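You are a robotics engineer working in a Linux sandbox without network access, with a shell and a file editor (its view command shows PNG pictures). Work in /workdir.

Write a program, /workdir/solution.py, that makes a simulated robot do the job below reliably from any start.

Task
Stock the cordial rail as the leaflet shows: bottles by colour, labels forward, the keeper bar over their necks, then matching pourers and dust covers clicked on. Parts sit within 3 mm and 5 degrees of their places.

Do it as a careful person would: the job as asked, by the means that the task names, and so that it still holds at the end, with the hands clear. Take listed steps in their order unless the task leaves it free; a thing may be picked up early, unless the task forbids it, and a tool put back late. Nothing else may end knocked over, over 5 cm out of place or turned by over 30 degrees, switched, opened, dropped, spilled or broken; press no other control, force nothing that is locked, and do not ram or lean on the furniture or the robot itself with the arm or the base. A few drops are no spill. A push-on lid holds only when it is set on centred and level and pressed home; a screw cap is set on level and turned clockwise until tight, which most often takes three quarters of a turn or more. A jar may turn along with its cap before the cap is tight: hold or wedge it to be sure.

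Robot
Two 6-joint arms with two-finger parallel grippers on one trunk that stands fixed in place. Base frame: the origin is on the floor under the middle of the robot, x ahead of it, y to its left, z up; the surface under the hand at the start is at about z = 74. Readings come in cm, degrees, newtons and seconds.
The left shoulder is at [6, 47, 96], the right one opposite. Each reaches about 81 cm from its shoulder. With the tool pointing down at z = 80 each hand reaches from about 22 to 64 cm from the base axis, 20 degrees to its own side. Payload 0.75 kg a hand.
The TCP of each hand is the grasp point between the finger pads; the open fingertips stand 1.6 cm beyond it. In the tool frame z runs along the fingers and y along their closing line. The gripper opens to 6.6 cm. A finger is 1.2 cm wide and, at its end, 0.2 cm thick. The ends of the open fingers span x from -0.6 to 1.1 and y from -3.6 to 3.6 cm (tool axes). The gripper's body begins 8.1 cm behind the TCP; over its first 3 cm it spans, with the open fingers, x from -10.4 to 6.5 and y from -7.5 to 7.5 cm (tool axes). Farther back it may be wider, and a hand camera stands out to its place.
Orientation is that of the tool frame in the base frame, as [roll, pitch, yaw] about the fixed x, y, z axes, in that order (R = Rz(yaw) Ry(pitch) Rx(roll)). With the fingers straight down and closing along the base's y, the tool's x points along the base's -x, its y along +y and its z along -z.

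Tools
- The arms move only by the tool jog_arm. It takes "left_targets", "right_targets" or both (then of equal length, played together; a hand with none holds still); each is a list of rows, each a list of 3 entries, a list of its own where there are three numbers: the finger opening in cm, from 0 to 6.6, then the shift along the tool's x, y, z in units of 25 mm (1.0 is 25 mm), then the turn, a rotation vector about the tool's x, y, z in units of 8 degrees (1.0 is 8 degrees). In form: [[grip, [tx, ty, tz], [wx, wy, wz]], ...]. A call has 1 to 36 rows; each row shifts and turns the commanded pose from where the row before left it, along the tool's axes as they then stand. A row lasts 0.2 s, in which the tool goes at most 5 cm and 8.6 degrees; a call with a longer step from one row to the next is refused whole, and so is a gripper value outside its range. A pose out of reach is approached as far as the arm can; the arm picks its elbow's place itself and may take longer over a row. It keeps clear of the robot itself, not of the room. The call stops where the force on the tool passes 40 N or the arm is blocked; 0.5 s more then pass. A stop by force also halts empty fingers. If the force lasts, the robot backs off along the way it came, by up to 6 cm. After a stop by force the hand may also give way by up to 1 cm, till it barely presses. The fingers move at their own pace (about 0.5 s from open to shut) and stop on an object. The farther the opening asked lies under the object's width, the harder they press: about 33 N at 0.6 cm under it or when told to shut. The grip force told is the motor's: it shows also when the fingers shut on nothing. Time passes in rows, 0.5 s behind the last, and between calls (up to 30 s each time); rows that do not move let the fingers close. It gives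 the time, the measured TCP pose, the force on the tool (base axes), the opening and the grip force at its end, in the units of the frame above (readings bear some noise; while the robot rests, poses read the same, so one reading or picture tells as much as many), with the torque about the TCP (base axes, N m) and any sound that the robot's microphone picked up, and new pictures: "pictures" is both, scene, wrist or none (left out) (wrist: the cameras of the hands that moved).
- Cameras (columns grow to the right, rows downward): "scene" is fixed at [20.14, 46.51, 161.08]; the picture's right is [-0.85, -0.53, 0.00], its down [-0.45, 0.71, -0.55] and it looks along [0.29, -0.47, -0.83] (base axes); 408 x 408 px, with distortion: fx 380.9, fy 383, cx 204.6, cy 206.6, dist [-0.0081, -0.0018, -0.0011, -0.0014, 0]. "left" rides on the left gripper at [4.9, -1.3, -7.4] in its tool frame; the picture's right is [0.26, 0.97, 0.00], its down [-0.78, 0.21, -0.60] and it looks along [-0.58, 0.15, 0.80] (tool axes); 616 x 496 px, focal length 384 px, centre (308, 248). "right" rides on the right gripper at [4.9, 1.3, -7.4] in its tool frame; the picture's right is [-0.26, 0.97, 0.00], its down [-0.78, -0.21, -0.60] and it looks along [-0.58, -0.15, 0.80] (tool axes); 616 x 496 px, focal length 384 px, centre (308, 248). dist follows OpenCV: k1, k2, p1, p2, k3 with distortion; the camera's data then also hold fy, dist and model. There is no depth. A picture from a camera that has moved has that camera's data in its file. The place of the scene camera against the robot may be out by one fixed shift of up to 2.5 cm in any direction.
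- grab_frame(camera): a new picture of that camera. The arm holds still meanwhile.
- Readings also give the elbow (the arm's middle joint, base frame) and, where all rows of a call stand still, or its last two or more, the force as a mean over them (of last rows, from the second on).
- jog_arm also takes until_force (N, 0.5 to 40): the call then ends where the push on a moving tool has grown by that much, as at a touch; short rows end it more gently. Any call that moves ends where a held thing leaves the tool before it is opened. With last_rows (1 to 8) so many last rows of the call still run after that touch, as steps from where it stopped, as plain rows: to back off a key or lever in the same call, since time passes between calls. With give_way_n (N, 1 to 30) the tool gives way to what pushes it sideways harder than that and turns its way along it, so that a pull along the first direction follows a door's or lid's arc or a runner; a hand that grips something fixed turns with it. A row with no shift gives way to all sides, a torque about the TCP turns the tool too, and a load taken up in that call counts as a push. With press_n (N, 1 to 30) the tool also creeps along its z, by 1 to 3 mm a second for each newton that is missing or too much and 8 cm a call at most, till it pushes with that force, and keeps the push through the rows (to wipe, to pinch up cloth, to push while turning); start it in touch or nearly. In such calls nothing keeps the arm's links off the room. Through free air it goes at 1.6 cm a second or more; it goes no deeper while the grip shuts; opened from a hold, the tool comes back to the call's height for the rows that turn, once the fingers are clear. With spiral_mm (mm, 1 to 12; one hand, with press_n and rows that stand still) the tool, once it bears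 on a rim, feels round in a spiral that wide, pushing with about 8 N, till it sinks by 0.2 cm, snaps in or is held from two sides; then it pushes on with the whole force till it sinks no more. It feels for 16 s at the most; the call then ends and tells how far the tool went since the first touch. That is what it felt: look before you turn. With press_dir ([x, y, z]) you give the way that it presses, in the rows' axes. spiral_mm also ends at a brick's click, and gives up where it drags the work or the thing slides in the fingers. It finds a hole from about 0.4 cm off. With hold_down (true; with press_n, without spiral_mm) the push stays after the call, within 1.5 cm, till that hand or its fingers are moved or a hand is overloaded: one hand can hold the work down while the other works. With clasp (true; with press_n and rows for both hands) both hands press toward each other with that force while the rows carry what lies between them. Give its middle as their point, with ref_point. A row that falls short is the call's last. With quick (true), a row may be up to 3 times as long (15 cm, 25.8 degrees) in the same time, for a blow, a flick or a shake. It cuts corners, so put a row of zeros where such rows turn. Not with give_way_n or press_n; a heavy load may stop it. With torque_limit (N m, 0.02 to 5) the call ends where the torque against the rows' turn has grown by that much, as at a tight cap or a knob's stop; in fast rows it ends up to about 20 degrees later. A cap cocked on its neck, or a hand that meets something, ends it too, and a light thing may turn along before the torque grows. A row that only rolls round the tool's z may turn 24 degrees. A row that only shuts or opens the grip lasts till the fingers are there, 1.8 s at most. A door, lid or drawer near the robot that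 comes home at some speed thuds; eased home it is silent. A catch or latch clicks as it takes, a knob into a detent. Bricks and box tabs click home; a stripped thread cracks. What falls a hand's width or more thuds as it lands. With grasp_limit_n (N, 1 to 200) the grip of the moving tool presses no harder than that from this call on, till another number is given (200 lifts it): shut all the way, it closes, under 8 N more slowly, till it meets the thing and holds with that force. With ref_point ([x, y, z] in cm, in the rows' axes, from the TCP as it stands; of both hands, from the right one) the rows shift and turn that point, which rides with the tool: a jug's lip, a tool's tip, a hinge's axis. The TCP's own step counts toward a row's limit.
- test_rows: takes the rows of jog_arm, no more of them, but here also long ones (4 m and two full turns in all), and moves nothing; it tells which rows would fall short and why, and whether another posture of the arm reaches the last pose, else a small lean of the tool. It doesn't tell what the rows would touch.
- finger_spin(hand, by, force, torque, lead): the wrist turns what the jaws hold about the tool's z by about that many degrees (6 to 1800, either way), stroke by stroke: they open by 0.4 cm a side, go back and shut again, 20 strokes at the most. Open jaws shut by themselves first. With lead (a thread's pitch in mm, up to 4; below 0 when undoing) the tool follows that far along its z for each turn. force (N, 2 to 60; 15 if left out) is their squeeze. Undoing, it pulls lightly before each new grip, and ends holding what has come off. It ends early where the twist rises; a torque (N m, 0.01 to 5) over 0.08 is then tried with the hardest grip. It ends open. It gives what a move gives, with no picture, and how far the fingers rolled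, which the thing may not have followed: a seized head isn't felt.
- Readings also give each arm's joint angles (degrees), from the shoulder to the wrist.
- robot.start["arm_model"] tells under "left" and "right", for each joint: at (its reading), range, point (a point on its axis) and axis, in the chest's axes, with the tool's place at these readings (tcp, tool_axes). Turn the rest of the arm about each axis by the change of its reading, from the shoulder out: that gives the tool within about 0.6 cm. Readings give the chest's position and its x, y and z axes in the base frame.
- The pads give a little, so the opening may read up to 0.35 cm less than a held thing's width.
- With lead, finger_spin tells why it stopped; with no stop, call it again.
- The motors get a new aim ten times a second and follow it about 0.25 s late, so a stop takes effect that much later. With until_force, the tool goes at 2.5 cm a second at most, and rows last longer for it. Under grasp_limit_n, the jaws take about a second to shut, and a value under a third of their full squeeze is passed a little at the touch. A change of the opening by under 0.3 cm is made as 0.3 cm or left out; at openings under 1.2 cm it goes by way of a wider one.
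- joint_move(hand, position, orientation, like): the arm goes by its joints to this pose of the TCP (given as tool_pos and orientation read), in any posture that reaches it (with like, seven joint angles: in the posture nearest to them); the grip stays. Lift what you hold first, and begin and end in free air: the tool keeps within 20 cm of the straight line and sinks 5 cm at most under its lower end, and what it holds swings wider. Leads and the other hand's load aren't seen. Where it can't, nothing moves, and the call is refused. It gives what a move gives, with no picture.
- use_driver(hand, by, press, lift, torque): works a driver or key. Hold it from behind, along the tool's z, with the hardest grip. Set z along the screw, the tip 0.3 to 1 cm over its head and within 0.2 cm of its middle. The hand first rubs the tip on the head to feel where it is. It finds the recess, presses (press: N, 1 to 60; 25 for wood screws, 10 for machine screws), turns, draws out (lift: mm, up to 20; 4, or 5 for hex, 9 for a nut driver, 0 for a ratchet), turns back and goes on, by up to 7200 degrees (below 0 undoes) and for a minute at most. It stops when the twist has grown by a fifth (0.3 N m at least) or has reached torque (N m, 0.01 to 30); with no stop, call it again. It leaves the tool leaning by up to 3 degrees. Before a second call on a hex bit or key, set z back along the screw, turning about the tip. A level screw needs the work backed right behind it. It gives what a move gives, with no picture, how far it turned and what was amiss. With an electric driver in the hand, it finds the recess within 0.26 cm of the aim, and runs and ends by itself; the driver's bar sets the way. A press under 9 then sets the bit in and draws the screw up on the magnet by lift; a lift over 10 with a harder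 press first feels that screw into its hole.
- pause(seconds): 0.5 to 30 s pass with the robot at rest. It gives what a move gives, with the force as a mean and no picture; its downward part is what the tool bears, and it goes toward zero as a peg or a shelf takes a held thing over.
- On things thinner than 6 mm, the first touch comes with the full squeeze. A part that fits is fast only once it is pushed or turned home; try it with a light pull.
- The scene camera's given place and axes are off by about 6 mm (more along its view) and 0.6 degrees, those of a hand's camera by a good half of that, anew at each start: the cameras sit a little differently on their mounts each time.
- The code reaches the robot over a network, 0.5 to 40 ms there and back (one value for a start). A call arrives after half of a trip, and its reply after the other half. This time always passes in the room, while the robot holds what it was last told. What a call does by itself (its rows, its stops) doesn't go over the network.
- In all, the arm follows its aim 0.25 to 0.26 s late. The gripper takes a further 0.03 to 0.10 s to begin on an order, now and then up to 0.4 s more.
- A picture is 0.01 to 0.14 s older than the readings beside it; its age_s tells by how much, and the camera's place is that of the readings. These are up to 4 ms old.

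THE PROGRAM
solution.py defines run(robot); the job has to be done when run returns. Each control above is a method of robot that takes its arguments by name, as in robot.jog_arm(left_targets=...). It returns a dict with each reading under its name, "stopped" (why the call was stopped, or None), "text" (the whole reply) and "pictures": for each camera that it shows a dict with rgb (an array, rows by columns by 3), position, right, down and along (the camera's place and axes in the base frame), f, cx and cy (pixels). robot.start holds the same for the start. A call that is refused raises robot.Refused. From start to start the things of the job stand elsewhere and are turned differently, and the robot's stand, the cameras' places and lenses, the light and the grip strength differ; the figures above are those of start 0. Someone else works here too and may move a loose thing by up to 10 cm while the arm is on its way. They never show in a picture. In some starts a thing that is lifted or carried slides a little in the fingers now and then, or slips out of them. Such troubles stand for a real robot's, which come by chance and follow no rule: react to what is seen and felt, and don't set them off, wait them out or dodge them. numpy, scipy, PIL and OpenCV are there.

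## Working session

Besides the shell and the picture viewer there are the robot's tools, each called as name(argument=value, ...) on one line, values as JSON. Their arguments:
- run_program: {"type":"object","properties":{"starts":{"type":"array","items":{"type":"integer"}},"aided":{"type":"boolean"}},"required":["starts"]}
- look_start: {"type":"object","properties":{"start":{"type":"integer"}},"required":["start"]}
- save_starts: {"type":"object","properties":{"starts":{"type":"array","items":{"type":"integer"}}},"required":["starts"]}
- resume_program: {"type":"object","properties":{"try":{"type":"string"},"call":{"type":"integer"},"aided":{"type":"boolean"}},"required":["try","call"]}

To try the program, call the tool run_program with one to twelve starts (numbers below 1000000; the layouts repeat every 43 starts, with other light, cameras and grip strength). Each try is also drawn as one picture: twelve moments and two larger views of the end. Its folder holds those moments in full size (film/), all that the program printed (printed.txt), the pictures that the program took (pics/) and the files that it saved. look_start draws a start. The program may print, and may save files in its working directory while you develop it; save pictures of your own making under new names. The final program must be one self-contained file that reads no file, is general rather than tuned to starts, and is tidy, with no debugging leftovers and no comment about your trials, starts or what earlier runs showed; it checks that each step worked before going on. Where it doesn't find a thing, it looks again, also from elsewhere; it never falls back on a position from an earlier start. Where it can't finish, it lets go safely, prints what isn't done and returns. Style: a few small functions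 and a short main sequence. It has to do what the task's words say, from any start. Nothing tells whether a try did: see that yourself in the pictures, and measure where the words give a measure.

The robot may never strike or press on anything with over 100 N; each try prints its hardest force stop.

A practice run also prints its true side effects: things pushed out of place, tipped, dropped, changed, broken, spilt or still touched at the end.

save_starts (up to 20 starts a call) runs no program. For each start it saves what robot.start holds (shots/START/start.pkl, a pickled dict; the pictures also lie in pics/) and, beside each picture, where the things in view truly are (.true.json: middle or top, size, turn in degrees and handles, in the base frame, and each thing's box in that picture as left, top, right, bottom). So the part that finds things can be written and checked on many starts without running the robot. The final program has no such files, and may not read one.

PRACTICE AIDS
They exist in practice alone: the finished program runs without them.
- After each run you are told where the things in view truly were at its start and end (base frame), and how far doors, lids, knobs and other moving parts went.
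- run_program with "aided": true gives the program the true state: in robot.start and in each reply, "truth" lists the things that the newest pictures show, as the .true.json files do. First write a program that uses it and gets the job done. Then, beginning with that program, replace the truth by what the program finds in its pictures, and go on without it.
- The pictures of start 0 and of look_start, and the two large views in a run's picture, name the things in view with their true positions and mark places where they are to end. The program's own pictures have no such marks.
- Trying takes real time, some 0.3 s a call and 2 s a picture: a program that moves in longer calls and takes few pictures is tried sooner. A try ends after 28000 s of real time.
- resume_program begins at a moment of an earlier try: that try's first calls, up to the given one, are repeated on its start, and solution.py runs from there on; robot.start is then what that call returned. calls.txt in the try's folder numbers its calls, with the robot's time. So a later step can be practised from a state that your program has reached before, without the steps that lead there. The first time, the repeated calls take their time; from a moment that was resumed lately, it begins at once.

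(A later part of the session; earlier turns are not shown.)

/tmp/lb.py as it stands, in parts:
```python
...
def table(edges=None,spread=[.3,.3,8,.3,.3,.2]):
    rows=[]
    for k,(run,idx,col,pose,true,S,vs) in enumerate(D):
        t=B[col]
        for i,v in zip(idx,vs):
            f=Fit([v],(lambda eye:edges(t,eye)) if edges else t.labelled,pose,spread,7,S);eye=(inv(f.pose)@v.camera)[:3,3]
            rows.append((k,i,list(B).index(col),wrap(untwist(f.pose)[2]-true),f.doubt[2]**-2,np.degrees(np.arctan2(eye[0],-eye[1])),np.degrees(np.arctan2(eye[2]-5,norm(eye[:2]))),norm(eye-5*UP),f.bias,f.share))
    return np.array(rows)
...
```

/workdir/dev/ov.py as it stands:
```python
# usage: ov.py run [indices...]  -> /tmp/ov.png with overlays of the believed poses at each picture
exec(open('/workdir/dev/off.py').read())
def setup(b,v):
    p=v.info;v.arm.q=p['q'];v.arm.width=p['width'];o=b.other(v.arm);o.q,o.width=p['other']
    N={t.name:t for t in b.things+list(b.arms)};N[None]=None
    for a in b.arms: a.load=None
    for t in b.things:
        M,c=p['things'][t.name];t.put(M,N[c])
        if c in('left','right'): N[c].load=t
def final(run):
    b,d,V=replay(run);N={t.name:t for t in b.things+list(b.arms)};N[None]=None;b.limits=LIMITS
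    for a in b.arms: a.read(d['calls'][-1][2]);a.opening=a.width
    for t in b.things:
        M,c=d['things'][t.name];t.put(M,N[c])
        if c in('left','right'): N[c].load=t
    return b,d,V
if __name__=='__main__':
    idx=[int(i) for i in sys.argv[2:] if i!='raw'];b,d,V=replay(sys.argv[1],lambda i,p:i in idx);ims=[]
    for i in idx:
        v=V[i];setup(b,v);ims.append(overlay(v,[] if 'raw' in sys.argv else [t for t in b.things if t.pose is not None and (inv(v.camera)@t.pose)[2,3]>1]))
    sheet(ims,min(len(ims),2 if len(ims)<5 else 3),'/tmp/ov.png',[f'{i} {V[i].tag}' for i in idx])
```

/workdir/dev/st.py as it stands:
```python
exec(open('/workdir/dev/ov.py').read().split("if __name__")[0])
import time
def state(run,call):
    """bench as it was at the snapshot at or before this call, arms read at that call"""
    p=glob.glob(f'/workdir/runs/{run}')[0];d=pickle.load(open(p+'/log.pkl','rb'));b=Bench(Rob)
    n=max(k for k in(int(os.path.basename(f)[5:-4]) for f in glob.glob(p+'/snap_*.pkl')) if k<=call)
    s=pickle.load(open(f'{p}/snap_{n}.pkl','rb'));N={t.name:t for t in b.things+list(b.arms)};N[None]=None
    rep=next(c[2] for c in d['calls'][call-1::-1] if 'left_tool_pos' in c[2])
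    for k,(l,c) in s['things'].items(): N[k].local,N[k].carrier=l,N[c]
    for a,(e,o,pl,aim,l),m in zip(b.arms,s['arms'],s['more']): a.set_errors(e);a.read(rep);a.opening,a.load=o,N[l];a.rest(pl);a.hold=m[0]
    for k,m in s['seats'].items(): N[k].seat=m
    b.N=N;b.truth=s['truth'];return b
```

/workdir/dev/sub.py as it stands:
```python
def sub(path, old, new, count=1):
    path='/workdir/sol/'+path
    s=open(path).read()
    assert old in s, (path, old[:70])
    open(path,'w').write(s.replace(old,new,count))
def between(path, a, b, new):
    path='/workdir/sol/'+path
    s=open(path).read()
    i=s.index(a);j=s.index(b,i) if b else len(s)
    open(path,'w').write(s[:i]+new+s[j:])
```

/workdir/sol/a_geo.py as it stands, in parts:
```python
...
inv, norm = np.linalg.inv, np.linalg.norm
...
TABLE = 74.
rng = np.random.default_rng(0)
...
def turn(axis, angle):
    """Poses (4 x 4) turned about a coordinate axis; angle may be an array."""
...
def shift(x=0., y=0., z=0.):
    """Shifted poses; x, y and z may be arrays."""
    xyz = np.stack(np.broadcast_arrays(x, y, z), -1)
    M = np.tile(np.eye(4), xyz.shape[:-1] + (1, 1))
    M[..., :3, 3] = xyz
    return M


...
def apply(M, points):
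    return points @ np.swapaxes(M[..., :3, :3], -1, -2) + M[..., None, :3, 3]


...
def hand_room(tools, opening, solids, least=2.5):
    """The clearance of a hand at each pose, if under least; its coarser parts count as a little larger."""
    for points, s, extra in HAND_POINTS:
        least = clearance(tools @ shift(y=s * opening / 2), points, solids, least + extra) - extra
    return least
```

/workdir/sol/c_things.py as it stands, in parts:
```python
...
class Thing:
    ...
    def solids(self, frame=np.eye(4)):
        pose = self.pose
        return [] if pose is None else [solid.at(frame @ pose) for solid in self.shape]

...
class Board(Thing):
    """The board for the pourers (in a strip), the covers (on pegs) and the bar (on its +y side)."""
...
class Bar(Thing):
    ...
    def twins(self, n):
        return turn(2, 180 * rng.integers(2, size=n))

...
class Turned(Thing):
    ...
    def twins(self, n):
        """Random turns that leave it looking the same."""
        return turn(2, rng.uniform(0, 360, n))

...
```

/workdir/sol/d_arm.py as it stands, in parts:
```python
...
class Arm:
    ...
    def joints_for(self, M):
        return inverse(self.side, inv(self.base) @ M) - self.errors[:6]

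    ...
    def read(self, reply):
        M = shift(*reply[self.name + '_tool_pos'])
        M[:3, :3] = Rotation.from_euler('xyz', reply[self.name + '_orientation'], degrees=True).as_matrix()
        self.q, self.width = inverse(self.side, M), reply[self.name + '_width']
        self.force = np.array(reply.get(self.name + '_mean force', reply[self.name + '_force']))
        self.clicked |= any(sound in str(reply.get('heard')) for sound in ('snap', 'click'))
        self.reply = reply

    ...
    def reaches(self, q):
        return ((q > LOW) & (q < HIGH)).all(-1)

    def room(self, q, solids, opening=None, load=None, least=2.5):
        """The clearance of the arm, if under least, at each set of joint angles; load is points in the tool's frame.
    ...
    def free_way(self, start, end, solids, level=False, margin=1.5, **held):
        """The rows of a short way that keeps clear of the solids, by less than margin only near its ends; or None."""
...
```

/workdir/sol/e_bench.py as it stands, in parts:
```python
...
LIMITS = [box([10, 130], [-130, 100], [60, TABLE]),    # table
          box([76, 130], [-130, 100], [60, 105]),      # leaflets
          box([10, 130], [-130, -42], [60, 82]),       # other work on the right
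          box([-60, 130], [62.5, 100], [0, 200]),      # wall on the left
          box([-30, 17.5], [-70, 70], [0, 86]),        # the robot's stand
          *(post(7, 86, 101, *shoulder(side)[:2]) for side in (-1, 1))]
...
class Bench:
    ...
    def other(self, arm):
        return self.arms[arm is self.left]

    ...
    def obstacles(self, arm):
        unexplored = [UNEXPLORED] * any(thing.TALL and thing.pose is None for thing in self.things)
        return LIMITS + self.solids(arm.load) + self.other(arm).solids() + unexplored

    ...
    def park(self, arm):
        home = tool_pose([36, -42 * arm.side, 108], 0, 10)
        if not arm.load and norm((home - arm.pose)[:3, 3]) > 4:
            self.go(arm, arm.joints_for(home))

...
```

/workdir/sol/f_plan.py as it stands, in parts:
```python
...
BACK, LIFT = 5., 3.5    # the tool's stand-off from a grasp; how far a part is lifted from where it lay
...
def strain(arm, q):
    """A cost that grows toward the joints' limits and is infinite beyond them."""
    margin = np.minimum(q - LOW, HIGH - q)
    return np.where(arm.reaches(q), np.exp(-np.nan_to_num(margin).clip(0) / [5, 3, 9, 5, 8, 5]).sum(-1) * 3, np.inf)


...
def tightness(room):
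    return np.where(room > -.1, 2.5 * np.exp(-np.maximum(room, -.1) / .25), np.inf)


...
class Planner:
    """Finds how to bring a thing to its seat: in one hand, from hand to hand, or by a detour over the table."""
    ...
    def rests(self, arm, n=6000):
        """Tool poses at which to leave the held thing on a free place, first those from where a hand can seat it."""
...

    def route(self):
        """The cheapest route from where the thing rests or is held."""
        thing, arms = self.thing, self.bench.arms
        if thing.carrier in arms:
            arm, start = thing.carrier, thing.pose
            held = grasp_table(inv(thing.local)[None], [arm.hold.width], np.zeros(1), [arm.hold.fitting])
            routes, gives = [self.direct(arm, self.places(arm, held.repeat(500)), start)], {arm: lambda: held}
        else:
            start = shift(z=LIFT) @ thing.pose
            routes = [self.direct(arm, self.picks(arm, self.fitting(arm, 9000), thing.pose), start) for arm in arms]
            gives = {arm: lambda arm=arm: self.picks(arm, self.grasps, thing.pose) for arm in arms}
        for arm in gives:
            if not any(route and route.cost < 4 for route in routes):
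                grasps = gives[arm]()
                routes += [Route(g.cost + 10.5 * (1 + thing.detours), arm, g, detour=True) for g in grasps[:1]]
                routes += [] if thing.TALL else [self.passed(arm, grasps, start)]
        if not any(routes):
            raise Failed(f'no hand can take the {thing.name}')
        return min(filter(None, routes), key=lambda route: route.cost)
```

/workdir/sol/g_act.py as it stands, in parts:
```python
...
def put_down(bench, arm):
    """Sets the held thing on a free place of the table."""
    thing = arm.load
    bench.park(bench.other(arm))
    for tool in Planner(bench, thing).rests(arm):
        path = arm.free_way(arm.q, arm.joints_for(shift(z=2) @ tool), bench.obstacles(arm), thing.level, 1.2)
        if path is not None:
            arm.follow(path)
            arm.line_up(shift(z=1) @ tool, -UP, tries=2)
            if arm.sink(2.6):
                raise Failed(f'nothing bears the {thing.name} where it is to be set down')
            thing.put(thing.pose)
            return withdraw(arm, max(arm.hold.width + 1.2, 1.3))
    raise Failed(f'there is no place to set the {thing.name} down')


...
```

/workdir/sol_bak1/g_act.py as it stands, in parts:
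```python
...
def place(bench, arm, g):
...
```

run_program(starts=[101,112,113,114], aided=true)

```text
start 101: the program ran to its end; ended at 2621 s after 1682 calls; force stops 0; side effects: none; picture: runs/049_start101/film.png
truly, at the start (base frame, cm): cordial rail middle [49.0, 12.8, 81.1], turned -57.0 degrees; keeper bar middle [44.9, -10.5, 76.2], turned -2.0 degrees; apple cordial bottle middle [41.2, 45.5, 81.8], turned -97.0 degrees; cherry cordial bottle middle [49.1, 36.1, 81.8], turned -97.0 degrees; lemon cordial bottle middle [50.1, 44.4, 81.8], turned -97.0 degrees; blueberry cordial bottle middle [40.1, 37.2, 81.8], turned -97.0 degrees; green pourer middle [47.7, -17.1, 78.3], turned -92.0 degrees; green dust cover middle [31.2, -21.9, 75.5], turned -69.0 degrees; red pourer middle [35.7, -16.8, 78.3], turned -92.0 degrees; red dust cover middle [57.1, -24.7, 75.5], turned -11.0 degrees; yellow pourer middle [70.1, -15.2, 75.3], turned 17.0 degrees; yellow dust cover middle [37.5, -22.2, 75.5], turned 55.0 degrees; blue pourer middle [41.7, -16.9, 78.3], turned -92.0 degrees; blue dust cover middle [45.2, -23.6, 75.5], turned -46.0 degrees; pourer board middle [44.7, -17.0, 75.4], turned -92.0 degrees; bottle board middle [45.1, 40.8, 74.6], turned -97.0 degrees
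truly, at the end (base frame, cm): cordial rail middle [49.0, 12.8, 81.1], turned -57.0 degrees; keeper bar middle [49.0, 12.8, 87.0], turned 123.0 degrees; apple cordial bottle middle [43.9, 20.5, 81.8], turned -59.0 degrees; cherry cordial bottle middle [47.2, 15.3, 81.8], turned -57.0 degrees; lemon cordial bottle middle [50.6, 10.1, 81.8], turned -58.0 degrees; blueberry cordial bottle middle [54.0, 4.8, 81.8], turned -59.0 degrees; green pourer middle [43.9, 20.5, 90.3], turned 38.0 degrees; green dust cover middle [43.9, 20.5, 92.1], turned -45.0 degrees; red pourer middle [47.2, 15.3, 90.3], turned -22.0 degrees; red dust cover middle [47.2, 15.3, 92.1], turned -165.0 degrees; yellow pourer middle [50.6, 10.1, 90.3], turned -113.0 degrees; yellow dust cover middle [50.6, 10.1, 92.1], turned -132.0 degrees; blue pourer middle [54.0, 4.8, 90.3], turned -10.0 degrees; blue dust cover middle [54.0, 4.8, 92.1], turned -127.0 degrees; bottle board middle [45.1, 40.8, 74.6], turned -97.0 degrees; sugar tin middle [53.5, -46.0, 74.9], turned -90.0 degrees
[164] FAIL check_seat the blue bottle does not sit right
[321] FAIL check_seat the yellow bottle does not sit right
[478] FAIL check_seat the red bottle does not sit right
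[909] FAIL check_seat the red bottle does not sit right
[1125] FAIL hand_over the green pourer is not where it was
[1682] END blue dust cover [54.79  5.23 92.18] yaw 74.6 tilt 0.0 truth ([54.0, 4.8, 92.1], -127.0, 0)
[1682] real 2136 cpu 211 pics 236

start 112: the program ran to its end; ended at 2167 s after 1339 calls; force stops 0; side effects: none; picture: runs/049_start112/film.png
truly, at the start (base frame, cm): cordial rail middle [41.5, 16.5, 81.1], turned -44.0 degrees; keeper bar middle [40.5, -5.5, 76.2], turned 0.0 degrees; apple cordial bottle middle [37.1, 51.2, 81.8], turned -87.0 degrees; cherry cordial bottle middle [46.5, 43.2, 81.8], turned -87.0 degrees; lemon cordial bottle middle [46.1, 51.6, 81.8], turned -87.0 degrees; blueberry cordial bottle middle [37.5, 42.8, 81.8], turned -87.0 degrees; green pourer middle [43.5, -12.0, 78.3], turned -90.0 degrees; green dust cover middle [33.7, -15.7, 75.5], turned 113.0 degrees; red pourer middle [31.5, -12.0, 78.3], turned -90.0 degrees; red dust cover middle [49.1, -22.6, 74.7], turned -62.0 degrees; yellow pourer middle [58.5, -9.9, 75.3], turned -46.0 degrees; yellow dust cover middle [37.5, -18.2, 76.9], turned -90.0 degrees; blue pourer middle [37.5, -12.0, 78.3], turned -90.0 degrees; blue dust cover middle [45.0, -15.4, 75.5], turned 103.0 degrees; pourer board middle [40.5, -12.0, 75.4], turned -90.0 degrees
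truly, at the end (base frame, cm): cordial rail middle [41.6, 16.5, 81.1], turned -44.0 degrees; keeper bar middle [41.6, 16.5, 87.0], turned -44.0 degrees; apple cordial bottle middle [34.8, 23.1, 81.8], turned -43.0 degrees; cherry cordial bottle middle [39.4, 18.7, 81.8], turned -44.0 degrees; lemon cordial bottle middle [43.9, 14.3, 81.8], turned -44.0 degrees; blueberry cordial bottle middle [48.3, 10.0, 81.8], turned -43.0 degrees; green pourer middle [34.8, 23.1, 90.3], turned 159.0 degrees; green dust cover middle [34.8, 23.1, 92.1], turned -16.0 degrees; red pourer middle [39.4, 18.7, 90.3], turned 24.0 degrees; red dust cover middle [39.4, 18.7, 92.1], turned 126.0 degrees; yellow pourer middle [43.9, 14.3, 90.3], turned -156.0 degrees; yellow dust cover middle [43.9, 14.3, 92.1], turned -163.0 degrees; blue pourer middle [48.3, 10.0, 90.3], turned 39.0 degrees; blue dust cover middle [48.3, 10.0, 92.1], turned -87.0 degrees; bottle board middle [41.8, 47.2, 74.6], turned -88.0 degrees; sugar tin middle [48.5, -41.0, 74.9], turned -90.0 degrees
[149] FAIL check_seat the blue bottle does not sit right
[1133] FAIL pick the fingers missed the red dust cover
[1339] END blue dust cover [48.37  9.87 92.18] yaw 74.6 tilt 0.0 truth ([48.3, 10.0, 92.1], -87.0, 0)
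[1339] real 1780 cpu 218 pics 212

start 113: the program ran to its end; ended at 2362 s after 1416 calls; force stops 0; side effects: none; picture: runs/049_start113/film.png
truly, at the start (base frame, cm): cordial rail middle [50.0, 4.5, 81.1], turned 91.0 degrees; keeper bar middle [45.5, -15.5, 76.2], turned 0.0 degrees; apple cordial bottle middle [38.1, 42.0, 81.8], turned -95.0 degrees; cherry cordial bottle middle [46.4, 32.8, 81.8], turned -95.0 degrees; lemon cordial bottle middle [47.1, 41.2, 81.8], turned -95.0 degrees; blueberry cordial bottle middle [37.4, 33.6, 81.8], turned -95.0 degrees; green pourer middle [48.5, -22.0, 78.3], turned -90.0 degrees; green dust cover middle [36.5, -28.2, 76.9], turned -90.0 degrees; red pourer middle [36.5, -22.0, 78.3], turned -90.0 degrees; red dust cover middle [67.5, -28.0, 74.7], turned -166.0 degrees; yellow pourer middle [52.7, -26.6, 76.1], turned 154.0 degrees; yellow dust cover middle [42.5, -28.2, 76.9], turned -90.0 degrees; blue pourer middle [42.5, -22.0, 78.3], turned -90.0 degrees; blue dust cover middle [48.5, -28.2, 76.9], turned -90.0 degrees; pourer board middle [45.5, -22.0, 75.4], turned -90.0 degrees; bottle board middle [42.2, 37.4, 74.6], turned -95.0 degrees
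truly, at the end (base frame, cm): cordial rail middle [50.0, 4.5, 81.1], turned 91.0 degrees; keeper bar middle [50.0, 4.6, 87.0], turned -89.0 degrees; apple cordial bottle middle [50.3, -4.8, 81.8], turned 90.0 degrees; cherry cordial bottle middle [50.2, 1.4, 81.8], turned 90.0 degrees; lemon cordial bottle middle [49.9, 7.6, 81.8], turned 89.0 degrees; blueberry cordial bottle middle [49.9, 13.8, 81.8], turned 90.0 degrees; green pourer middle [50.3, -4.8, 90.3], turned -122.0 degrees; green dust cover middle [50.3, -4.8, 92.1], turned 21.0 degrees; red pourer middle [50.2, 1.4, 90.3], turned 9.0 degrees; red dust cover middle [50.2, 1.4, 92.1], turned 171.0 degrees; yellow pourer middle [49.9, 7.6, 90.3], turned -150.0 degrees; yellow dust cover middle [49.9, 7.6, 92.1], turned 0.0 degrees; blue pourer middle [49.9, 13.8, 90.3], turned 93.0 degrees; blue dust cover middle [49.9, 13.8, 92.1], turned -42.0 degrees; bottle board middle [42.2, 37.4, 74.6], turned -95.0 degrees; sugar tin middle [53.5, -51.0, 74.9], turned -90.0 degrees
[382] FAIL check_seat the blue bottle does not sit right
[946] FAIL pick the fingers missed the yellow pourer
[1028] FAIL hand_over the blue pourer is not where it was
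[1040] FAIL hand_over the blue pourer is not where it was
[1199] FAIL hand_over the red dust cover is not where it was
[1416] END blue dust cover [50.07 14.51 92.18] yaw -103.3 tilt 0.0 truth ([49.9, 13.8, 92.1], -42.0, 0)
[1416] real 1922 cpu 212 pics 222

start 114: the program ran to its end; ended at 1108 s after 591 calls; force stops 0; side effects: cr keeper is still touched; picture: runs/049_start114/film.png
truly, at the start (base frame, cm): cordial rail middle [47.3, 5.7, 81.1], turned 64.0 degrees; keeper bar middle [47.3, -15.1, 76.2], turned 1.0 degrees; apple cordial bottle middle [38.7, 37.6, 81.8], turned -77.0 degrees; cherry cordial bottle middle [49.3, 31.4, 81.8], turned -77.0 degrees; lemon cordial bottle middle [47.5, 39.6, 81.8], turned -77.0 degrees; blueberry cordial bottle middle [40.6, 29.4, 81.8], turned -77.0 degrees; green pourer middle [50.4, -21.5, 78.3], turned -89.0 degrees; green dust cover middle [29.7, -21.3, 74.7], turned 125.0 degrees; red pourer middle [38.4, -21.7, 78.3], turned -89.0 degrees; red dust cover middle [55.2, -26.4, 75.5], turned -3.0 degrees; yellow pourer middle [61.9, -21.5, 75.8], turned 71.0 degrees; yellow dust cover middle [41.3, -26.6, 75.5], turned 137.0 degrees; blue pourer middle [44.4, -21.6, 78.3], turned -89.0 degrees; blue dust cover middle [50.5, -27.7, 76.9], turned -89.0 degrees; pourer board middle [47.4, -21.6, 75.4], turned -89.0 degrees
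truly, at the end (base frame, cm): cordial rail middle [47.3, 5.7, 81.1], turned 64.0 degrees; keeper bar middle [47.2, 5.8, 93.9], turned 65.0 degrees; apple cordial bottle middle [43.4, -2.6, 81.8], turned 64.0 degrees; cherry cordial bottle middle [46.0, 3.0, 81.8], turned 64.0 degrees; lemon cordial bottle middle [48.8, 8.6, 81.8], turned 65.0 degrees; blueberry cordial bottle middle [51.5, 14.2, 81.8], turned 62.0 degrees; green pourer middle [50.4, -21.5, 78.3], turned -89.0 degrees; green dust cover middle [29.7, -21.3, 74.7], turned 125.0 degrees; red pourer middle [38.4, -21.7, 78.3], turned -89.0 degrees; red dust cover middle [55.2, -26.4, 75.5], turned -1.0 degrees; yellow pourer middle [61.9, -21.5, 75.8], turned 71.0 degrees; yellow dust cover middle [41.3, -26.6, 75.5], turned 137.0 degrees; blue pourer middle [44.4, -21.6, 78.3], turned -89.0 degrees; blue dust cover middle [50.5, -27.7, 76.9], turned -89.0 degrees; pourer board middle [47.4, -21.6, 75.4], turned -89.0 degrees; bottle board middle [44.0, 34.5, 74.6], turned -77.0 degrees
[378] FAIL check_seat the blue bottle does not sit right
[585] FAIL put_down there is no place to set the keeper bar down
[591] FAIL put_down there is no place to set the keeper bar down
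[591] FAIL put_down there is no place to set the keeper bar down
[591] FAIL put_down there is no place to set the keeper bar down
[591] FAIL put_down there is no place to set the keeper bar down
[591] FAIL put_down there is no place to set the keeper bar down
[591] FAIL put_down there is no place to set the keeper bar down
[591] FAIL put_down there is no place to set the keeper bar down
[591] END blue dust cover [ 50.58 -27.52  76.9 ] yaw 42.3 tilt 1.9 truth ([50.5, -27.7, 76.9], -89.0, 0)
[591] real 922 cpu 126 pics 110
```

```bash
cd /workdir; grep -n "ROUTE keeper\|DONE pick keeper\|FAIL\|put_down" runs/049_start114/out.txt | cut -c1-220 | head -20; grep -n "ROUTE keeper\|put_down" runs/049_start1{01,12,13}/out.txt | cut -c1-220; ls runs/049_start114/*.pkl | tail -30 | tr '\n' ' '
```

```text
286:[378] FAIL check_seat the blue bottle does not sit right
366:[478] ROUTE keeper bar 5.4 right w 3.8 5.4 5.4 tilt 32 cam over at [-4.85  0.    0.6 ] -> tilt 32 cam over at [-4.85  0.    0.6 ] cpu 1.9
380:[496] DONE pick keeper bar [ 47.31 -14.85  79.69] yaw 0.7 tilt 0.8 truth ([47.3, -14.8, 79.9], 0.0, 1) t 783
441:[567] ROUTE keeper bar 2.3 right w 3.8 5.4 5.4 tilt 33 cam under at [-1.53  0.    0.92] -> tilt 33 cam under at [-1.53  0.    0.92] cpu 0.7
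455:[585] DONE pick keeper bar [47.22  5.71 90.26] yaw 65.3 tilt 0.4 truth ([47.2, 5.8, 90.2], 65.0, 1) t 908
457:[585] FAIL put_down there is no place to set the keeper bar down
467:[591] FAIL put_down there is no place to set the keeper bar down
471:[591] FAIL put_down there is no place to set the keeper bar down
475:[591] FAIL put_down there is no place to set the keeper bar down
479:[591] FAIL put_down there is no place to set the keeper bar down
483:[591] FAIL put_down there is no place to set the keeper bar down
487:[591] FAIL put_down there is no place to set the keeper bar down
491:[591] FAIL put_down there is no place to set the keeper bar down
runs/049_start101/out.txt:510:[648] ROUTE keeper bar 6.8 right w 3.8 5.4 5.0 tilt 29 cam over at [-4.88 -0.    0.63] -> tilt 29 cam over at [1.94 0.   0.63] PASSED cpu 1.9
runs/049_start101/out.txt:607:[784] ROUTE keeper bar 0.5 left w 3.8 5.4 5.4 tilt 13 cam under at [-0.63  0.    0.9 ] -> tilt 13 cam under at [-0.63  0.    0.9 ] cpu 0.8
runs/049_start101/out.txt:635:[824] DONE put_down keeper bar [61.06 20.51 75.22] yaw 108.5 tilt 0.2 truth ([60.3, 20.3, 74.2], 108.0, 0) t 1090
runs/049_start101/out.txt:780:[995] ROUTE keeper bar 12.3 left w 3.8 5.4 5.4 tilt 10 cam over at [ 3.66 -0.    1.6 ] -> tilt 10 cam over at [ 3.66 -0.    1.6 ] cpu 1.1
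runs/049_start112/out.txt:364:[445] ROUTE keeper bar 4.0 left w 3.8 5.4 5.4 tilt 28 cam under at [-1.57  0.    0.92] -> tilt 28 cam under at [-1.57  0.    0.92] cpu 33.3
runs/049_start112/out.txt:446:[551] ROUTE keeper bar 0.2 left w 3.8 5.4 5.4 tilt 4 cam under at [0.04 0.   0.87] -> tilt 4 cam under at [0.04 0.   0.87] cpu 0.7
runs/049_start112/out.txt:475:[589] DONE put_down keeper bar [55.6  20.85 75.27] yaw -65.1 tilt 0.2 truth ([55.1, 21.2, 74.2], -65.0, 0) t 870
runs/049_start112/out.txt:552:[689] ROUTE keeper bar 11.5 left w 3.8 5.4 5.4 tilt 2 cam over at [-1.1   0.    1.57] -> tilt 2 cam over at [-1.1   0.    1.57] cpu 1.9
runs/049_start113/out.txt:369:[464] ROUTE keeper bar 6.5 right w 3.8 5.4 5.0 tilt 12 cam over at [-3.45 -0.    0.78] -> tilt 35 cam over at [ 5.29 -0.    0.57] PASSED cpu 2.0
runs/049_start113/out.txt:460:[572] ROUTE keeper bar 1.6 left w 3.8 5.4 5.4 tilt 28 cam over at [1.46 0.   0.64] -> tilt 28 cam over at [1.46 0.   0.64] cpu 0.8
runs/049_start113/out.txt:488:[609] DONE put_down keeper bar [36.2  18.22 75.18] yaw -88.7 tilt 0.2 truth ([36.1, 17.8, 74.9], -89.0, 3) t 868
runs/049_start113/out.txt:572:[721] ROUTE keeper bar 7.3 left w 3.8 5.4 5.4 tilt 14 cam over at [-1.72 -0.    0.91] -> tilt 14 cam over at [-1.72 -0.    0.91] cpu 2.3
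runs/049_start113/out.txt:1005:[1219] DONE put_down red dust cover [34.8   2.23 74.46] yaw -25.9 tilt 92.3 truth ([34.5, 1.9, 74.7], -168.0, 93) t 1704
runs/049_start114/log.pkl runs/049_start114/snap_111.pkl runs/049_start114/snap_136.pkl runs/049_start114/snap_166.pkl runs/049_start114/snap_192.pkl runs/049_start114/snap_223.pkl runs/049_start114/snap_246.pkl runs/049_start114/snap_276.pkl runs/049_start114/snap_306.pkl runs/049_start114/snap_329.pkl runs/049_start114/snap_352.pkl runs/049_start114/snap_378.pkl runs/049_start114/snap_422.pkl runs/049_start114/snap_445.pkl runs/049_start114/snap_474.pkl runs/049_start114/snap_496.pkl runs/049_start114/snap_520.pkl runs/049_start114/snap_544.pkl runs/049_start114/snap_556.pkl runs/049_start114/snap_567.pkl runs/049_start114/snap_585.pkl runs/049_start114/snap_591.pkl runs/049_start114/snap_66.pkl runs/049_start114/snap_88.pkl 
```

```bash
cd /workdir && sed -n 1,220p sol/a_geo.py
```

```text
"""Stocks the cordial rail: bottles, keeper bar, pourers, dust covers. Units: cm, degrees, newtons.

The hands' cameras first sight the rail and the pourers' board, which gives the arms' errors. Each part is then found by
its outline, picked up, lined up over its seat under the other hand's camera, set in and checked. See run() at the end.
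"""
from collections import namedtuple
from contextlib import suppress
from itertools import product

import cv2
import numpy as np
from scipy.ndimage import map_coordinates
from scipy.spatial import ConvexHull
from scipy.spatial.transform import Rotation

inv, norm = np.linalg.inv, np.linalg.norm
UP = np.array([0., 0., 1.])
TABLE = 74.
rng = np.random.default_rng(0)


class Failed(Exception):
    """A step did not work; the message says which."""


# ---------------------------------------------------------------- geometry

def turn(axis, angle):
    """Poses (4 x 4) turned about a coordinate axis; angle may be an array."""
    a = np.radians(angle)
    M = np.tile(np.eye(4), np.shape(a) + (1, 1))
    i, j = (axis + 1) % 3, (axis + 2) % 3
    M[..., i, i] = M[..., j, j] = np.cos(a)
    M[..., j, i] = np.sin(a)
    M[..., i, j] = -np.sin(a)
    return M


def shift(x=0., y=0., z=0.):
    """Shifted poses; x, y and z may be arrays."""
    xyz = np.stack(np.broadcast_arrays(x, y, z), -1)
    M = np.tile(np.eye(4), xyz.shape[:-1] + (1, 1))
    M[..., :3, 3] = xyz
    return M


def twist(v):
    """The pose of a rotation vector followed by a shift."""
    M = shift(*v[3:6])
    M[:3, :3] = cv2.Rodrigues(np.radians(np.array(v[:3], float)))[0]
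    return M


def untwist(M):
    return np.concatenate([Rotation.from_matrix(M[..., :3, :3]).as_rotvec(degrees=True), M[..., :3, 3]], -1)


def apply(M, points):
    return points @ np.swapaxes(M[..., :3, :3], -1, -2) + M[..., None, :3, 3]


def tool_pose(point, heading=0., tilt=0., roll=0.):
    """The tool at a point, its fingers leaning from straight down toward a heading."""
    return shift(*point) @ turn(2, heading) @ turn(1, 180 - tilt) @ turn(2, roll)


def levelled(M):
    """The pose on the table that lies under M."""
    return shift(*M[:2, 3], TABLE) @ turn(2, untwist(M)[2])


def blend(A, B, t):
    """The pose part way along the straight line from A to B."""
    return A @ twist(untwist(inv(A) @ B) * t)


def jacobian(f, x, h=1e-3):
    r = f(x)
    return r, np.array([(f(x + h * e) - r) / h for e in np.eye(len(x))]).T


# -------------------------------------------------------------- kinematics

UPPER, FORE, HAND = (5.955, 0, 30.), 30., 19.98
LOW, HIGH = np.array([-170, -95, 24, -168, 14, -168]), np.array([170, 68, 160, 168, 120, 168])


def shoulder(side):
    """side is -1 for the left arm and 1 for the right."""
    return np.array([6., -47. * side, 96.])


def links(side, q):
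    """The poses of elbow, wrist and tool at these joint angles."""
    q = np.moveaxis(q, -1, 0)
    elbow = shift(*shoulder(side)) @ turn(2, side * q[0]) @ turn(1, q[1]) @ shift(*UPPER)
    wrist = elbow @ turn(1, q[2]) @ shift(z=FORE)
    return elbow, wrist, wrist @ turn(2, side * q[3]) @ turn(1, q[4]) @ turn(2, side * q[5]) @ shift(z=HAND)


def forward(side, q):
    return links(side, q)[2]


def inverse(side, M):
    """Joint angles for tool poses, with the elbow up; NaN where a pose is out of reach."""
    x, y, z = np.moveaxis(M[..., :3, 3] - HAND * M[..., :3, 2] - shoulder(side), -1, 0)
    a, crank, d = norm(UPPER), np.arctan2(UPPER[0], UPPER[2]), np.sqrt(x * x + y * y + z * z)
    with np.errstate(invalid='ignore'):
        q3 = np.degrees(np.arccos((d * d - a * a - FORE ** 2) / (2 * a * FORE)) + crank)
        q2 = np.degrees(np.arctan2(np.hypot(x, y), z) - np.arccos((d * d + a * a - FORE ** 2) / (2 * a * d)) - crank)
    q1 = np.degrees(np.arctan2(y, x))
    W = turn(1, -q2 - q3) @ turn(2, -q1) @ M
    q4, q5, q6 = np.degrees([np.arctan2(W[..., 1, 2], W[..., 0, 2]), np.arccos(np.clip(W[..., 2, 2], -1, 1)),
                             np.arctan2(W[..., 2, 1], -W[..., 2, 0])])
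    return np.stack([side * q1, q2, q3, side * q4, q5, side * q6], -1)


# ------------------------------------------------------------------ solids

class Solid:
    """A convex body, as its bounding planes and a ball around it."""

    def __init__(self, planes, centre, radius):
        self.planes, self.centre, self.radius = planes, centre, radius

    def at(self, M):
        return Solid(self.planes @ inv(M), M[:3, :3] @ self.centre + M[:3, 3], self.radius)

    def grown(self, margin):
        return Solid(self.planes - [0, 0, 0, margin], self.centre, self.radius + 2 * margin)

    def distance(self, points):
        planes = self.planes.astype(np.float32)
        heights = planes[:, :3] @ points.reshape(-1, 3).T
        heights += planes[:, 3:]
        return heights.max(0).reshape(points.shape[:-1])

    def hides(self, points, eye):
        """Which points cannot be seen from the eye; the last 2 mm of a ray do not count."""
        a = points @ self.planes[:, :3].T + self.planes[:, 3]
        b = self.planes[:, :3] @ eye + self.planes[:, 3]
        t = a / (a - b + 1e-12)
        enter, leave = np.where(a > b, t, -np.inf).max(-1), np.where(a <= b, t, np.inf).min(-1)
        return (np.maximum(enter, .2 / norm(points - eye, axis=-1)) < np.minimum(leave, 1))


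def hull(points):
    points = np.array(points, float)
    centre = (points.min(0) + points.max(0)) / 2
    planes = ConvexHull(points).equations
    _, first = np.unique(planes.round(4), axis=0, return_index=True)
    return Solid(planes[first], centre, norm(points - centre, axis=1).max())


def grid(xs, ys, zs):
    return np.array([[x, y, z] for x in xs for y in ys for z in zs], float)


def box(xs, ys, zs):
    return hull(grid(xs, ys, zs))


def rings(profile, x=0., y=0., n=10):
    """Points on the circles (radius, height) round an upright axis."""
    a = np.arange(n) * 2 * np.pi / n
    return np.vstack([np.c_[x + r * np.cos(a), y + r * np.sin(a), np.full(n, z)] for r, z in profile])


def post(radius, low, high, x=0., y=0.):
    return hull(rings([(radius, low), (radius, high)], x, y))


def clearance(poses, points, solids, least):
    """Lowers least to the distance from the points, moved to each of the poses, to the solids."""
    middle = points.mean(0)
    middles, radius = apply(poses, middle[None])[:, 0].astype(np.float32), norm(points - middle, axis=1).max()
    least = np.where(np.isnan(middles[:, 0]), -np.inf, least)
    rows, points = poses[:, :3].astype(np.float32), np.c_[points, np.ones(len(points))].astype(np.float32)
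    centres = np.array([solid.centre for solid in solids]).reshape(-1, 3)
    outside = np.maximum(np.nanmin(middles, 0, initial=1e3) - centres, centres - np.nanmax(middles, 0, initial=-1e3))
    for solid, gap in zip(solids, norm(outside.clip(0), axis=1) - radius - least.max(initial=0)):
        near = gap < solid.radius and (solid.distance(middles) < radius + least) & (least > -1)
        if np.any(near):
            least[near] = np.minimum(least[near], solid.distance(points @ np.swapaxes(rows[near], 1, 2)).min(1))
    return least


def skin(xs, ys, zs, pitch):
    """Points all over the faces of a box."""
    points = grid(*(np.linspace(a, b, int(np.ceil((b - a) / pitch)) + 1) for a, b in (xs, ys, zs)))
    return points[((points == points.min(0)) != (points == points.max(0))).any(1)]


def finger(side, zs, pitch=9.):
    """Points on the outline of one shut finger at some depths along the tool."""
    taper = np.minimum(1, (1.66 - np.array(zs)) / 7.2)
    cuts = [skin([-.25 - 2.55 * t, .9 + 1.9 * t], [0, .24 + 2.1 * t], [z, z], pitch) for z, t in zip(zs, taper)]
    return np.vstack(cuts) * [1, side, 1]


BODY = [skin([-2.3, 2.3], [-7.3, 7.3], [-10.8, -7.5], 1.7),       # palm
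        skin([3.8, 6.5], [-2.3, 2.3], [-10, -7.3], 1.7),          # camera
        skin([-10.9, -6], [-2.4, 2.4], [-14.2, -10.5], 1.7),      # motor
        rings([(3.2, -13), (3.2, -14.5), (3.2, -16), (4, -19), (4, -20.5), (4, -22)])]
BODY_SOLIDS, FINGER_SOLIDS = [hull(points) for points in BODY], [hull(finger(s, [1.66, -5.5, -8.1])) for s in (-1, 1)]
HAND_POINTS = ([(finger(s, np.linspace(1.66, -1.4, 8), .5), s, 0) for s in (-1, 1)] +
               [(finger(s, np.linspace(-2, -6.8, 7), .8), s, .3) for s in (-1, 1)] +
               [(points, 0, .8) for points in BODY])


def hand_solids(opening):
    return [solid.at(shift(y=s * opening / 2)) for s, solid in zip((-1, 1), FINGER_SOLIDS)] + BODY_SOLIDS


def hand_room(tools, opening, solids, least=2.5):
    """The clearance of a hand at each pose, if under least; its coarser parts count as a little larger."""
    for points, s, extra in HAND_POINTS:
        least = clearance(tools @ shift(y=s * opening / 2), points, solids, least + extra) - extra
    return least
```

```bash
cd /workdir && cat > /tmp/r.py <<'EOF'
exec(open('/workdir/dev/st.py').read())
b=state('049_start114',591);arm=b.right;thing=b.bar
print(arm.q,thing.local,arm.hold.width)
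P=Planner(b,thing);print('brink',P.brink)
n=6000
inset,y=rng.uniform([2,-36],[26,21],(n,2)).T
poses=turn(2,rng.uniform(0,360,n))@thing.twins(n)
nearest,_,lowest=apply(poses,thing.points).min(1).T
poses=shift(P.brink+inset-nearest,y,TABLE-lowest)@poses
jut=-hand_room(poses@inv(thing.local),arm.hold.width,LIMITS[:1],0.)
print('jut',np.percentile(jut,[0,10,50,90]))
tools=shift(z=jut)@poses@inv(thing.local)
q=arm.joints_for(np.array([tools,shift(z=2)@tools,tools@shift(z=-BACK)]))
s=strain(arm,q).max(0);t=tightness(arm.room(q[0],LIMITS,arm.hold.width+1.2));r=arm.room(q[0],P.solids[1:],least=6.)
print(np.isfinite(s).sum(),np.isfinite(s+t).sum(),(np.isfinite(s+t)&(r>1.4)).sum(),(np.isfinite(s+t)&(r>0.5)).sum())
R=P.rests(arm);print(len(R))
for tool in R[:30]:
    path=arm.free_way(arm.q,arm.joints_for(shift(z=2)@tool),b.obstacles(arm),thing.level,1.2)
    print((tool@thing.local)[:3,3],arm.joints_for(tool),path is not None)
EOF
python3 /tmp/r.py; python3 dev/ov.py 049_start114 0 3 raw
```

```text
[ 48.77  44.33  49.06  11.23  55.81 -23.39] [[-0.83  0.   -0.55 -0.67]
 [ 0.    1.   -0.   -0.05]
 [ 0.55 -0.   -0.83  1.67]
 [ 0.    0.    0.    1.  ]] 3.8
brink 32.388978766363806
jut [0.86 0.86 0.86 0.86]
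1708 1511 0 0
0
```

View /workdir/runs/049_start114/film.png

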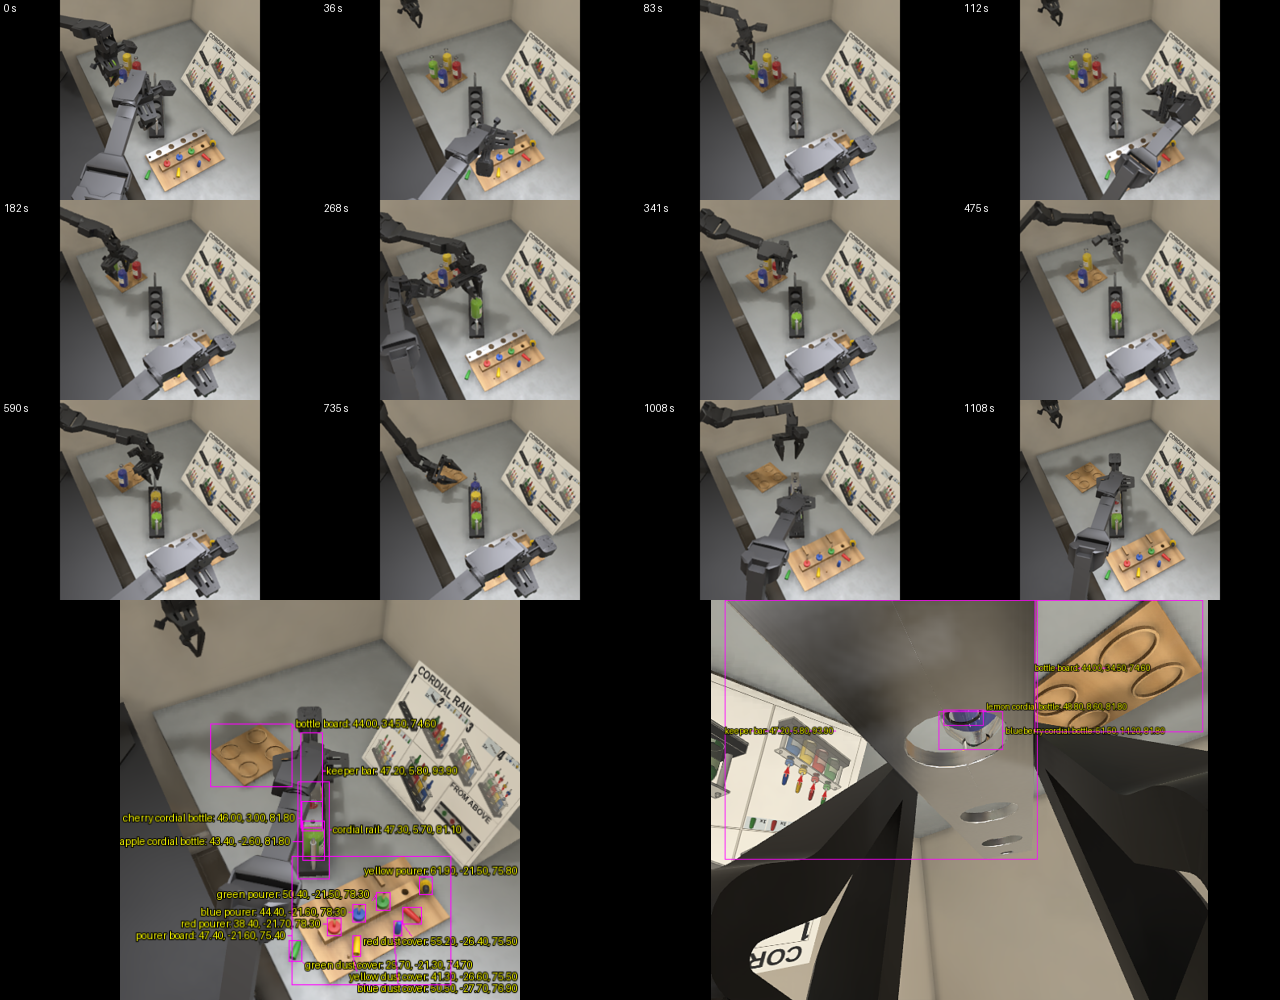

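```bash
cd /workdir && python3 - <<'EOF'
exec(open('/workdir/dev/sub.py').read())
sub('f_plan.py','''    def route(self):''','''    def homes(self, arm):
        """Tool poses that put the held bar back on the board."""
        places = self.bench.board.pose @ Board.BAR @ shift([0, 0, 2, 2, -2, -2]) @ turn(2, [0, 180] * 3)
        tools = places @ inv(self.thing.local)
        q = arm.joints_for(np.array([shift(z=.5) @ tools, tools @ shift(z=-BACK)]))
        room = arm.room(q[0], self.solids, arm.hold.width + 1.2, apply(self.thing.local, self.thing.points))
        return list(tools[arm.reaches(q).all(0) & (room > .1)])

    def route(self):''')
sub('g_act.py','''    """Sets the held thing on a free place of the table."""
    thing = arm.load
    bench.park(bench.other(arm))
    for tool in Planner(bench, thing).rests(arm):
''','''    """Sets the held thing on a free place."""
    thing, planner = arm.load, Planner(bench, arm.load)
    bench.park(bench.other(arm))
    for tool in (planner.homes(arm) if thing is bench.bar else []) + planner.rests(arm):
''')
EOF
cat > /tmp/r.py <<'EOF'
exec(open('/workdir/dev/st.py').read())
for run,call in(('049_start114',591),('049_start101',810),('049_start112',575),('049_start113',595)):
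    b=state(run,call);thing=b.bar;arm=thing.carrier
    P=Planner(b,thing);R=P.homes(arm);print(run,arm.name,len(R))
    for tool in R:
        path=arm.free_way(arm.q,arm.joints_for(shift(z=2)@tool),b.obstacles(arm),thing.level,1.2)
        print((tool@thing.local)[:3,3],arm.joints_for(tool),path is not None)
EOF
python3 /tmp/r.py
for r in 101 113; do grep -n -B7 "FAIL hand_over" runs/049_start$r/out.txt | grep -v "slide\|line_up" | cut -c1-200; done; grep -B12 "FAIL pick" runs/049_start11{2,3}/out.txt -h | cut -c1-200
```

```text
049_start114 right 0
049_start101 left 0
049_start112 left 0
049_start113 left 0
885-[1121] DONE pick green pourer [ 48.37 -16.91  81.77] yaw -1.5 tilt 0.7 truth ([47.6, -17.1, 81.8], -91.0, 1) t 1476
886-[1121] SNAP pick
887-[1123]      left grip 1 moved [-0.2   0.07 -0.05] F [ 0. -1.  0.] w 3.9 miss [-0.4  -0.01  0.43] [-0.2   0.07 -0.05] 
888-[1125]   fit green pourer NONE 19 0.2 pic 181
889:[1125] FAIL hand_over the green pourer is not where it was
839-[1024] DONE pick blue pourer [ 43.54 -21.63  81.68] yaw -0.0 tilt 1.3 truth ([43.1, -22.1, 81.8], -89.0, 2) t 1435
840-[1024] SNAP pick
841-[1026]      left grip 1 moved [0.02 0.16 0.46] F [-1.  0. -1.] w 3.9 miss [ 0.24 -0.58  0.04] [0.02 0.16 0.46] 
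842-[1028]   fit blue pourer NONE 25 0.3 pic 177
843:[1028] FAIL hand_over the blue pourer is not where it was
--
845-[1028] DONE recover blue pourer [ 39.71  -1.18 101.24] yaw -131.0 tilt 57.2 truth ([39.6, -1.9, 101.7], 127.0, 58) t 1447
846-[1028] SNAP recover
847-[1029]      left grip 1 moved [-0.03  0.06 -0.28] F [0. 0. 2.] w 6.6 miss [ 0.53 -0.14  0.01] [-0.03  0.06 -0.28] 
848-[1034]   fit blue pourer 153 0.84 turn [ 0.37 -2.72 -2.03] move [ 0.57 -0.3   0.88] pic 179
849-[1034] ROUTE blue pourer 8.4 right w 0.53 0.0 1.73 tilt 30 cam under at [ 0.46 -0.29  4.96] -> tilt 98 cam over at [ 0.04 -1.03  1.93] PASSED cpu 0.7
850-[1037]      left grip 1 moved [-0.08  0.1  -0.03] F [ 4. -2.  2.] w 3.9 miss [ 0.1   0.01 -0.08] [-0.08  0.1  -0.03] 
851-[1040]   fit blue pourer NONE 35 0.37 pic 180
852:[1040] FAIL hand_over the blue pourer is not where it was
--
983-[1194] DONE pick red dust cover [ 68.43 -27.15  78.7 ] yaw -67.5 tilt 93.0 truth ([67.9, -27.8, 78.8], -164.0, 93) t 1661
984-[1194] SNAP pick
985-[1196]      left grip 1 moved [0.05 0.06 0.5 ] F [-0. -0. -0.] w 2.69 miss [-0.15 -0.71  0.27] [0.05 0.06 0.5 ] 
986-[1199]   fit red dust cover NONE 22 0.36 pic 201
987:[1199] FAIL hand_over the red dust cover is not where it was
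[1113] DONE locate red dust cover [ 49.01 -22.86  74.83] yaw -139.7 tilt 94.5 truth ([49.1, -22.6, 74.7], -62.0, 93) t 1544
[1113] ROUTE red dust cover 6.1 right w 1.48 3.08 3.08 tilt 16 cam over at [-1.03  0.03  2.07] -> tilt 79 cam under at [-1.03  0.03  2.07] cpu 1.3
[1114]      right grip 1 moved [ 0.03 -0.11  0.03] F [ 6.  2. -4.] w 3.1 miss [-0.16 -0.14 -0.57] [ 0.03 -0.11  0.03] 
[1116]   fit red dust cover 78 1.0 turn [-1.06  1.39 -1.07] move [ 0.04  0.05 -0.27] pic 190
[1118]      right line_up 2 moved [-0.21 -0.43 -2.47] F [1. 1. 2.] w 3.1 miss [ 0.21 -0.34  0.14] [0.04 0.03 0.06] 
[1119]   fit red dust cover 74 0.95 turn [-0.13  0.17 -0.11] move [ 0.   -0.02 -0.02] pic 191
[1127]      right line_up 8 moved [-0.1  -0.12 -0.68] F [1. 2. 2.] w 3.1 miss [0.08 0.05 0.02] [ 0.06  0.05 -0.02] 
[1128]      right slide 1 moved [-0.27 -0.28 -1.17] F [ 4.  4. 15.] w 3.1 miss [ 0.32 -0.39 -0.07] [0.35 0.24 1.09] 
[1130]      right grip 1 moved [0.02 0.01 0.04] F [-7. -4.  1.] w 3.1 miss [0.   0.   0.01] [0.03 0.02 0.2 ] 
[1131]      right slide 1 moved [0.36 0.18 0.82] F [-3. -1. -2.] w 3.1 miss [ 0.05 -0.21 -0.02] [0.23 0.06 0.35] 
[1132]      right slide 1 moved [0.14 0.16 0.98] F [ 0. -1. -4.] w 3.1 miss [-0.23  0.09 -0.03] [ 0.02 -0.07 -0.1 ] 
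[1133]      right slide 1 moved [0.52 0.59 2.59] F [-10.  -6.   1.] w 3.1 miss [ 0.08  0.07 -0.24] [-0.09 -0.02 -0.19] 
[1133] FAIL pick the fingers missed the red dust cover
--
[932] DONE locate yellow pourer [ 53.24 -26.15  76.11] yaw 46.9 tilt 93.1 truth ([52.7, -26.7, 76.1], 154.0, 93) t 1324
[932] ROUTE yellow pourer 6.6 right w 2.72 4.32 4.32 tilt 24 cam under at [-0.68  0.07  2.37] -> tilt 70 cam over at [-0.68  0.07  2.37] cpu 1.4
[933]      right grip 1 moved [-0.09  0.    0.02] F [ 6.  1. -3.] w 4.28 miss [-0.1  -0.02 -0.  ] [-0.09  0.    0.02] 
[935]   fit yellow pourer 83 0.8 turn [-0.63  0.62 -0.75] move [-0.1  -0.04 -0.  ] pic 165
[937]      right line_up 2 moved [ 0.45  0.81 -1.99] F [-7. -3.  2.] w 4.28 miss [ 0.06  0.03 -0.43] [ 0.01 -0.02 -0.03] 
[938]   fit yellow pourer 81 0.79 turn [-0.29  0.28 -0.08] move [-0.   -0.03  0.01] pic 166
[940]      right line_up 2 moved [ 0.11  0.17 -0.46] F [-6. -3.  2.] w 4.28 miss [ 0.07 -0.08 -0.38] [-0.01 -0.04  0.03] 
[941]      right slide 1 moved [ 0.99  0.7  -1.09] F [-16.  -8.  18.] w 4.21 miss [ 0.46 -1.04 -0.5 ] [ 0.51 -0.15  1.16] 
[943]      right grip 1 moved [0.19 0.03 0.09] F [1. 0. 0.] w 4.28 miss [ 0.34 -0.49 -0.26] [0.21 0.06 0.15] 
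[944]      right slide 1 moved [-0.34 -0.08  0.22] F [ 7.  2. -4.] w 4.28 miss [ 0.21 -0.07 -0.16] [ 0.01  0.22 -0.28] 
[945]      right slide 1 moved [-0.34 -0.66  1.56] F [ 8.  4. -4.] w 4.28 miss [ 0.   -0.08  0.05] [-0.01  0.07 -0.09] 
[946]      right slide 1 moved [-0.58 -1.1   2.58] F [ 7.  2. -3.] w 4.28 miss [ 0.05  0.25 -0.31] [ 0.01 -0.07 -0.07] 
[946] FAIL pick the fingers missed the yellow pourer
```

```bash
cd /workdir && cat > /tmp/r.py <<'EOF'
exec(open('/workdir/dev/st.py').read())
for run,call in(('049_start114',591),('049_start101',810),('049_start112',575),('049_start113',595)):
    b=state(run,call);thing=b.bar;arm=thing.carrier
    P=Planner(b,thing)
    places = b.board.pose @ Board.BAR @ shift([0, 0, 2, 2, -2, -2]) @ turn(2, [0, 180] * 3)
    tools = places @ inv(thing.local)
    q = arm.joints_for(np.array([shift(z=.5) @ tools, tools @ shift(z=-BACK)]))
    print(run,arm.name,arm.reaches(q),arm.room(q[0], P.solids, arm.hold.width + 1.2, apply(thing.local, thing.points)),arm.room(q[0], P.solids, arm.hold.width + 1.2),arm.room(q[0], P.solids, arm.hold.width+.6))
EOF
python3 /tmp/r.py
```

```text
049_start114 right [[ True False  True False  True False]
 [ True False  True False  True False]] [-0.26  -inf -0.27  -inf -0.23  -inf] [-0.26  -inf -0.27  -inf -0.23  -inf] [-0.26  -inf -0.27  -inf -0.23  -inf]
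049_start101 left [[False False False False False False]
 [False False False False False False]] [-inf -inf -inf -inf -inf -inf] [-inf -inf -inf -inf -inf -inf] [-inf -inf -inf -inf -inf -inf]
049_start112 left [[False False False False False False]
 [False False False False False False]] [-inf -inf -inf -inf -inf -inf] [-inf -inf -inf -inf -inf -inf] [-inf -inf -inf -inf -inf -inf]
049_start113 left [[False False False False False False]
 [False False False False False False]] [-inf -inf -inf -inf -inf -inf] [-inf -inf -inf -inf -inf -inf] [-inf -inf -inf -inf -inf -inf]
```

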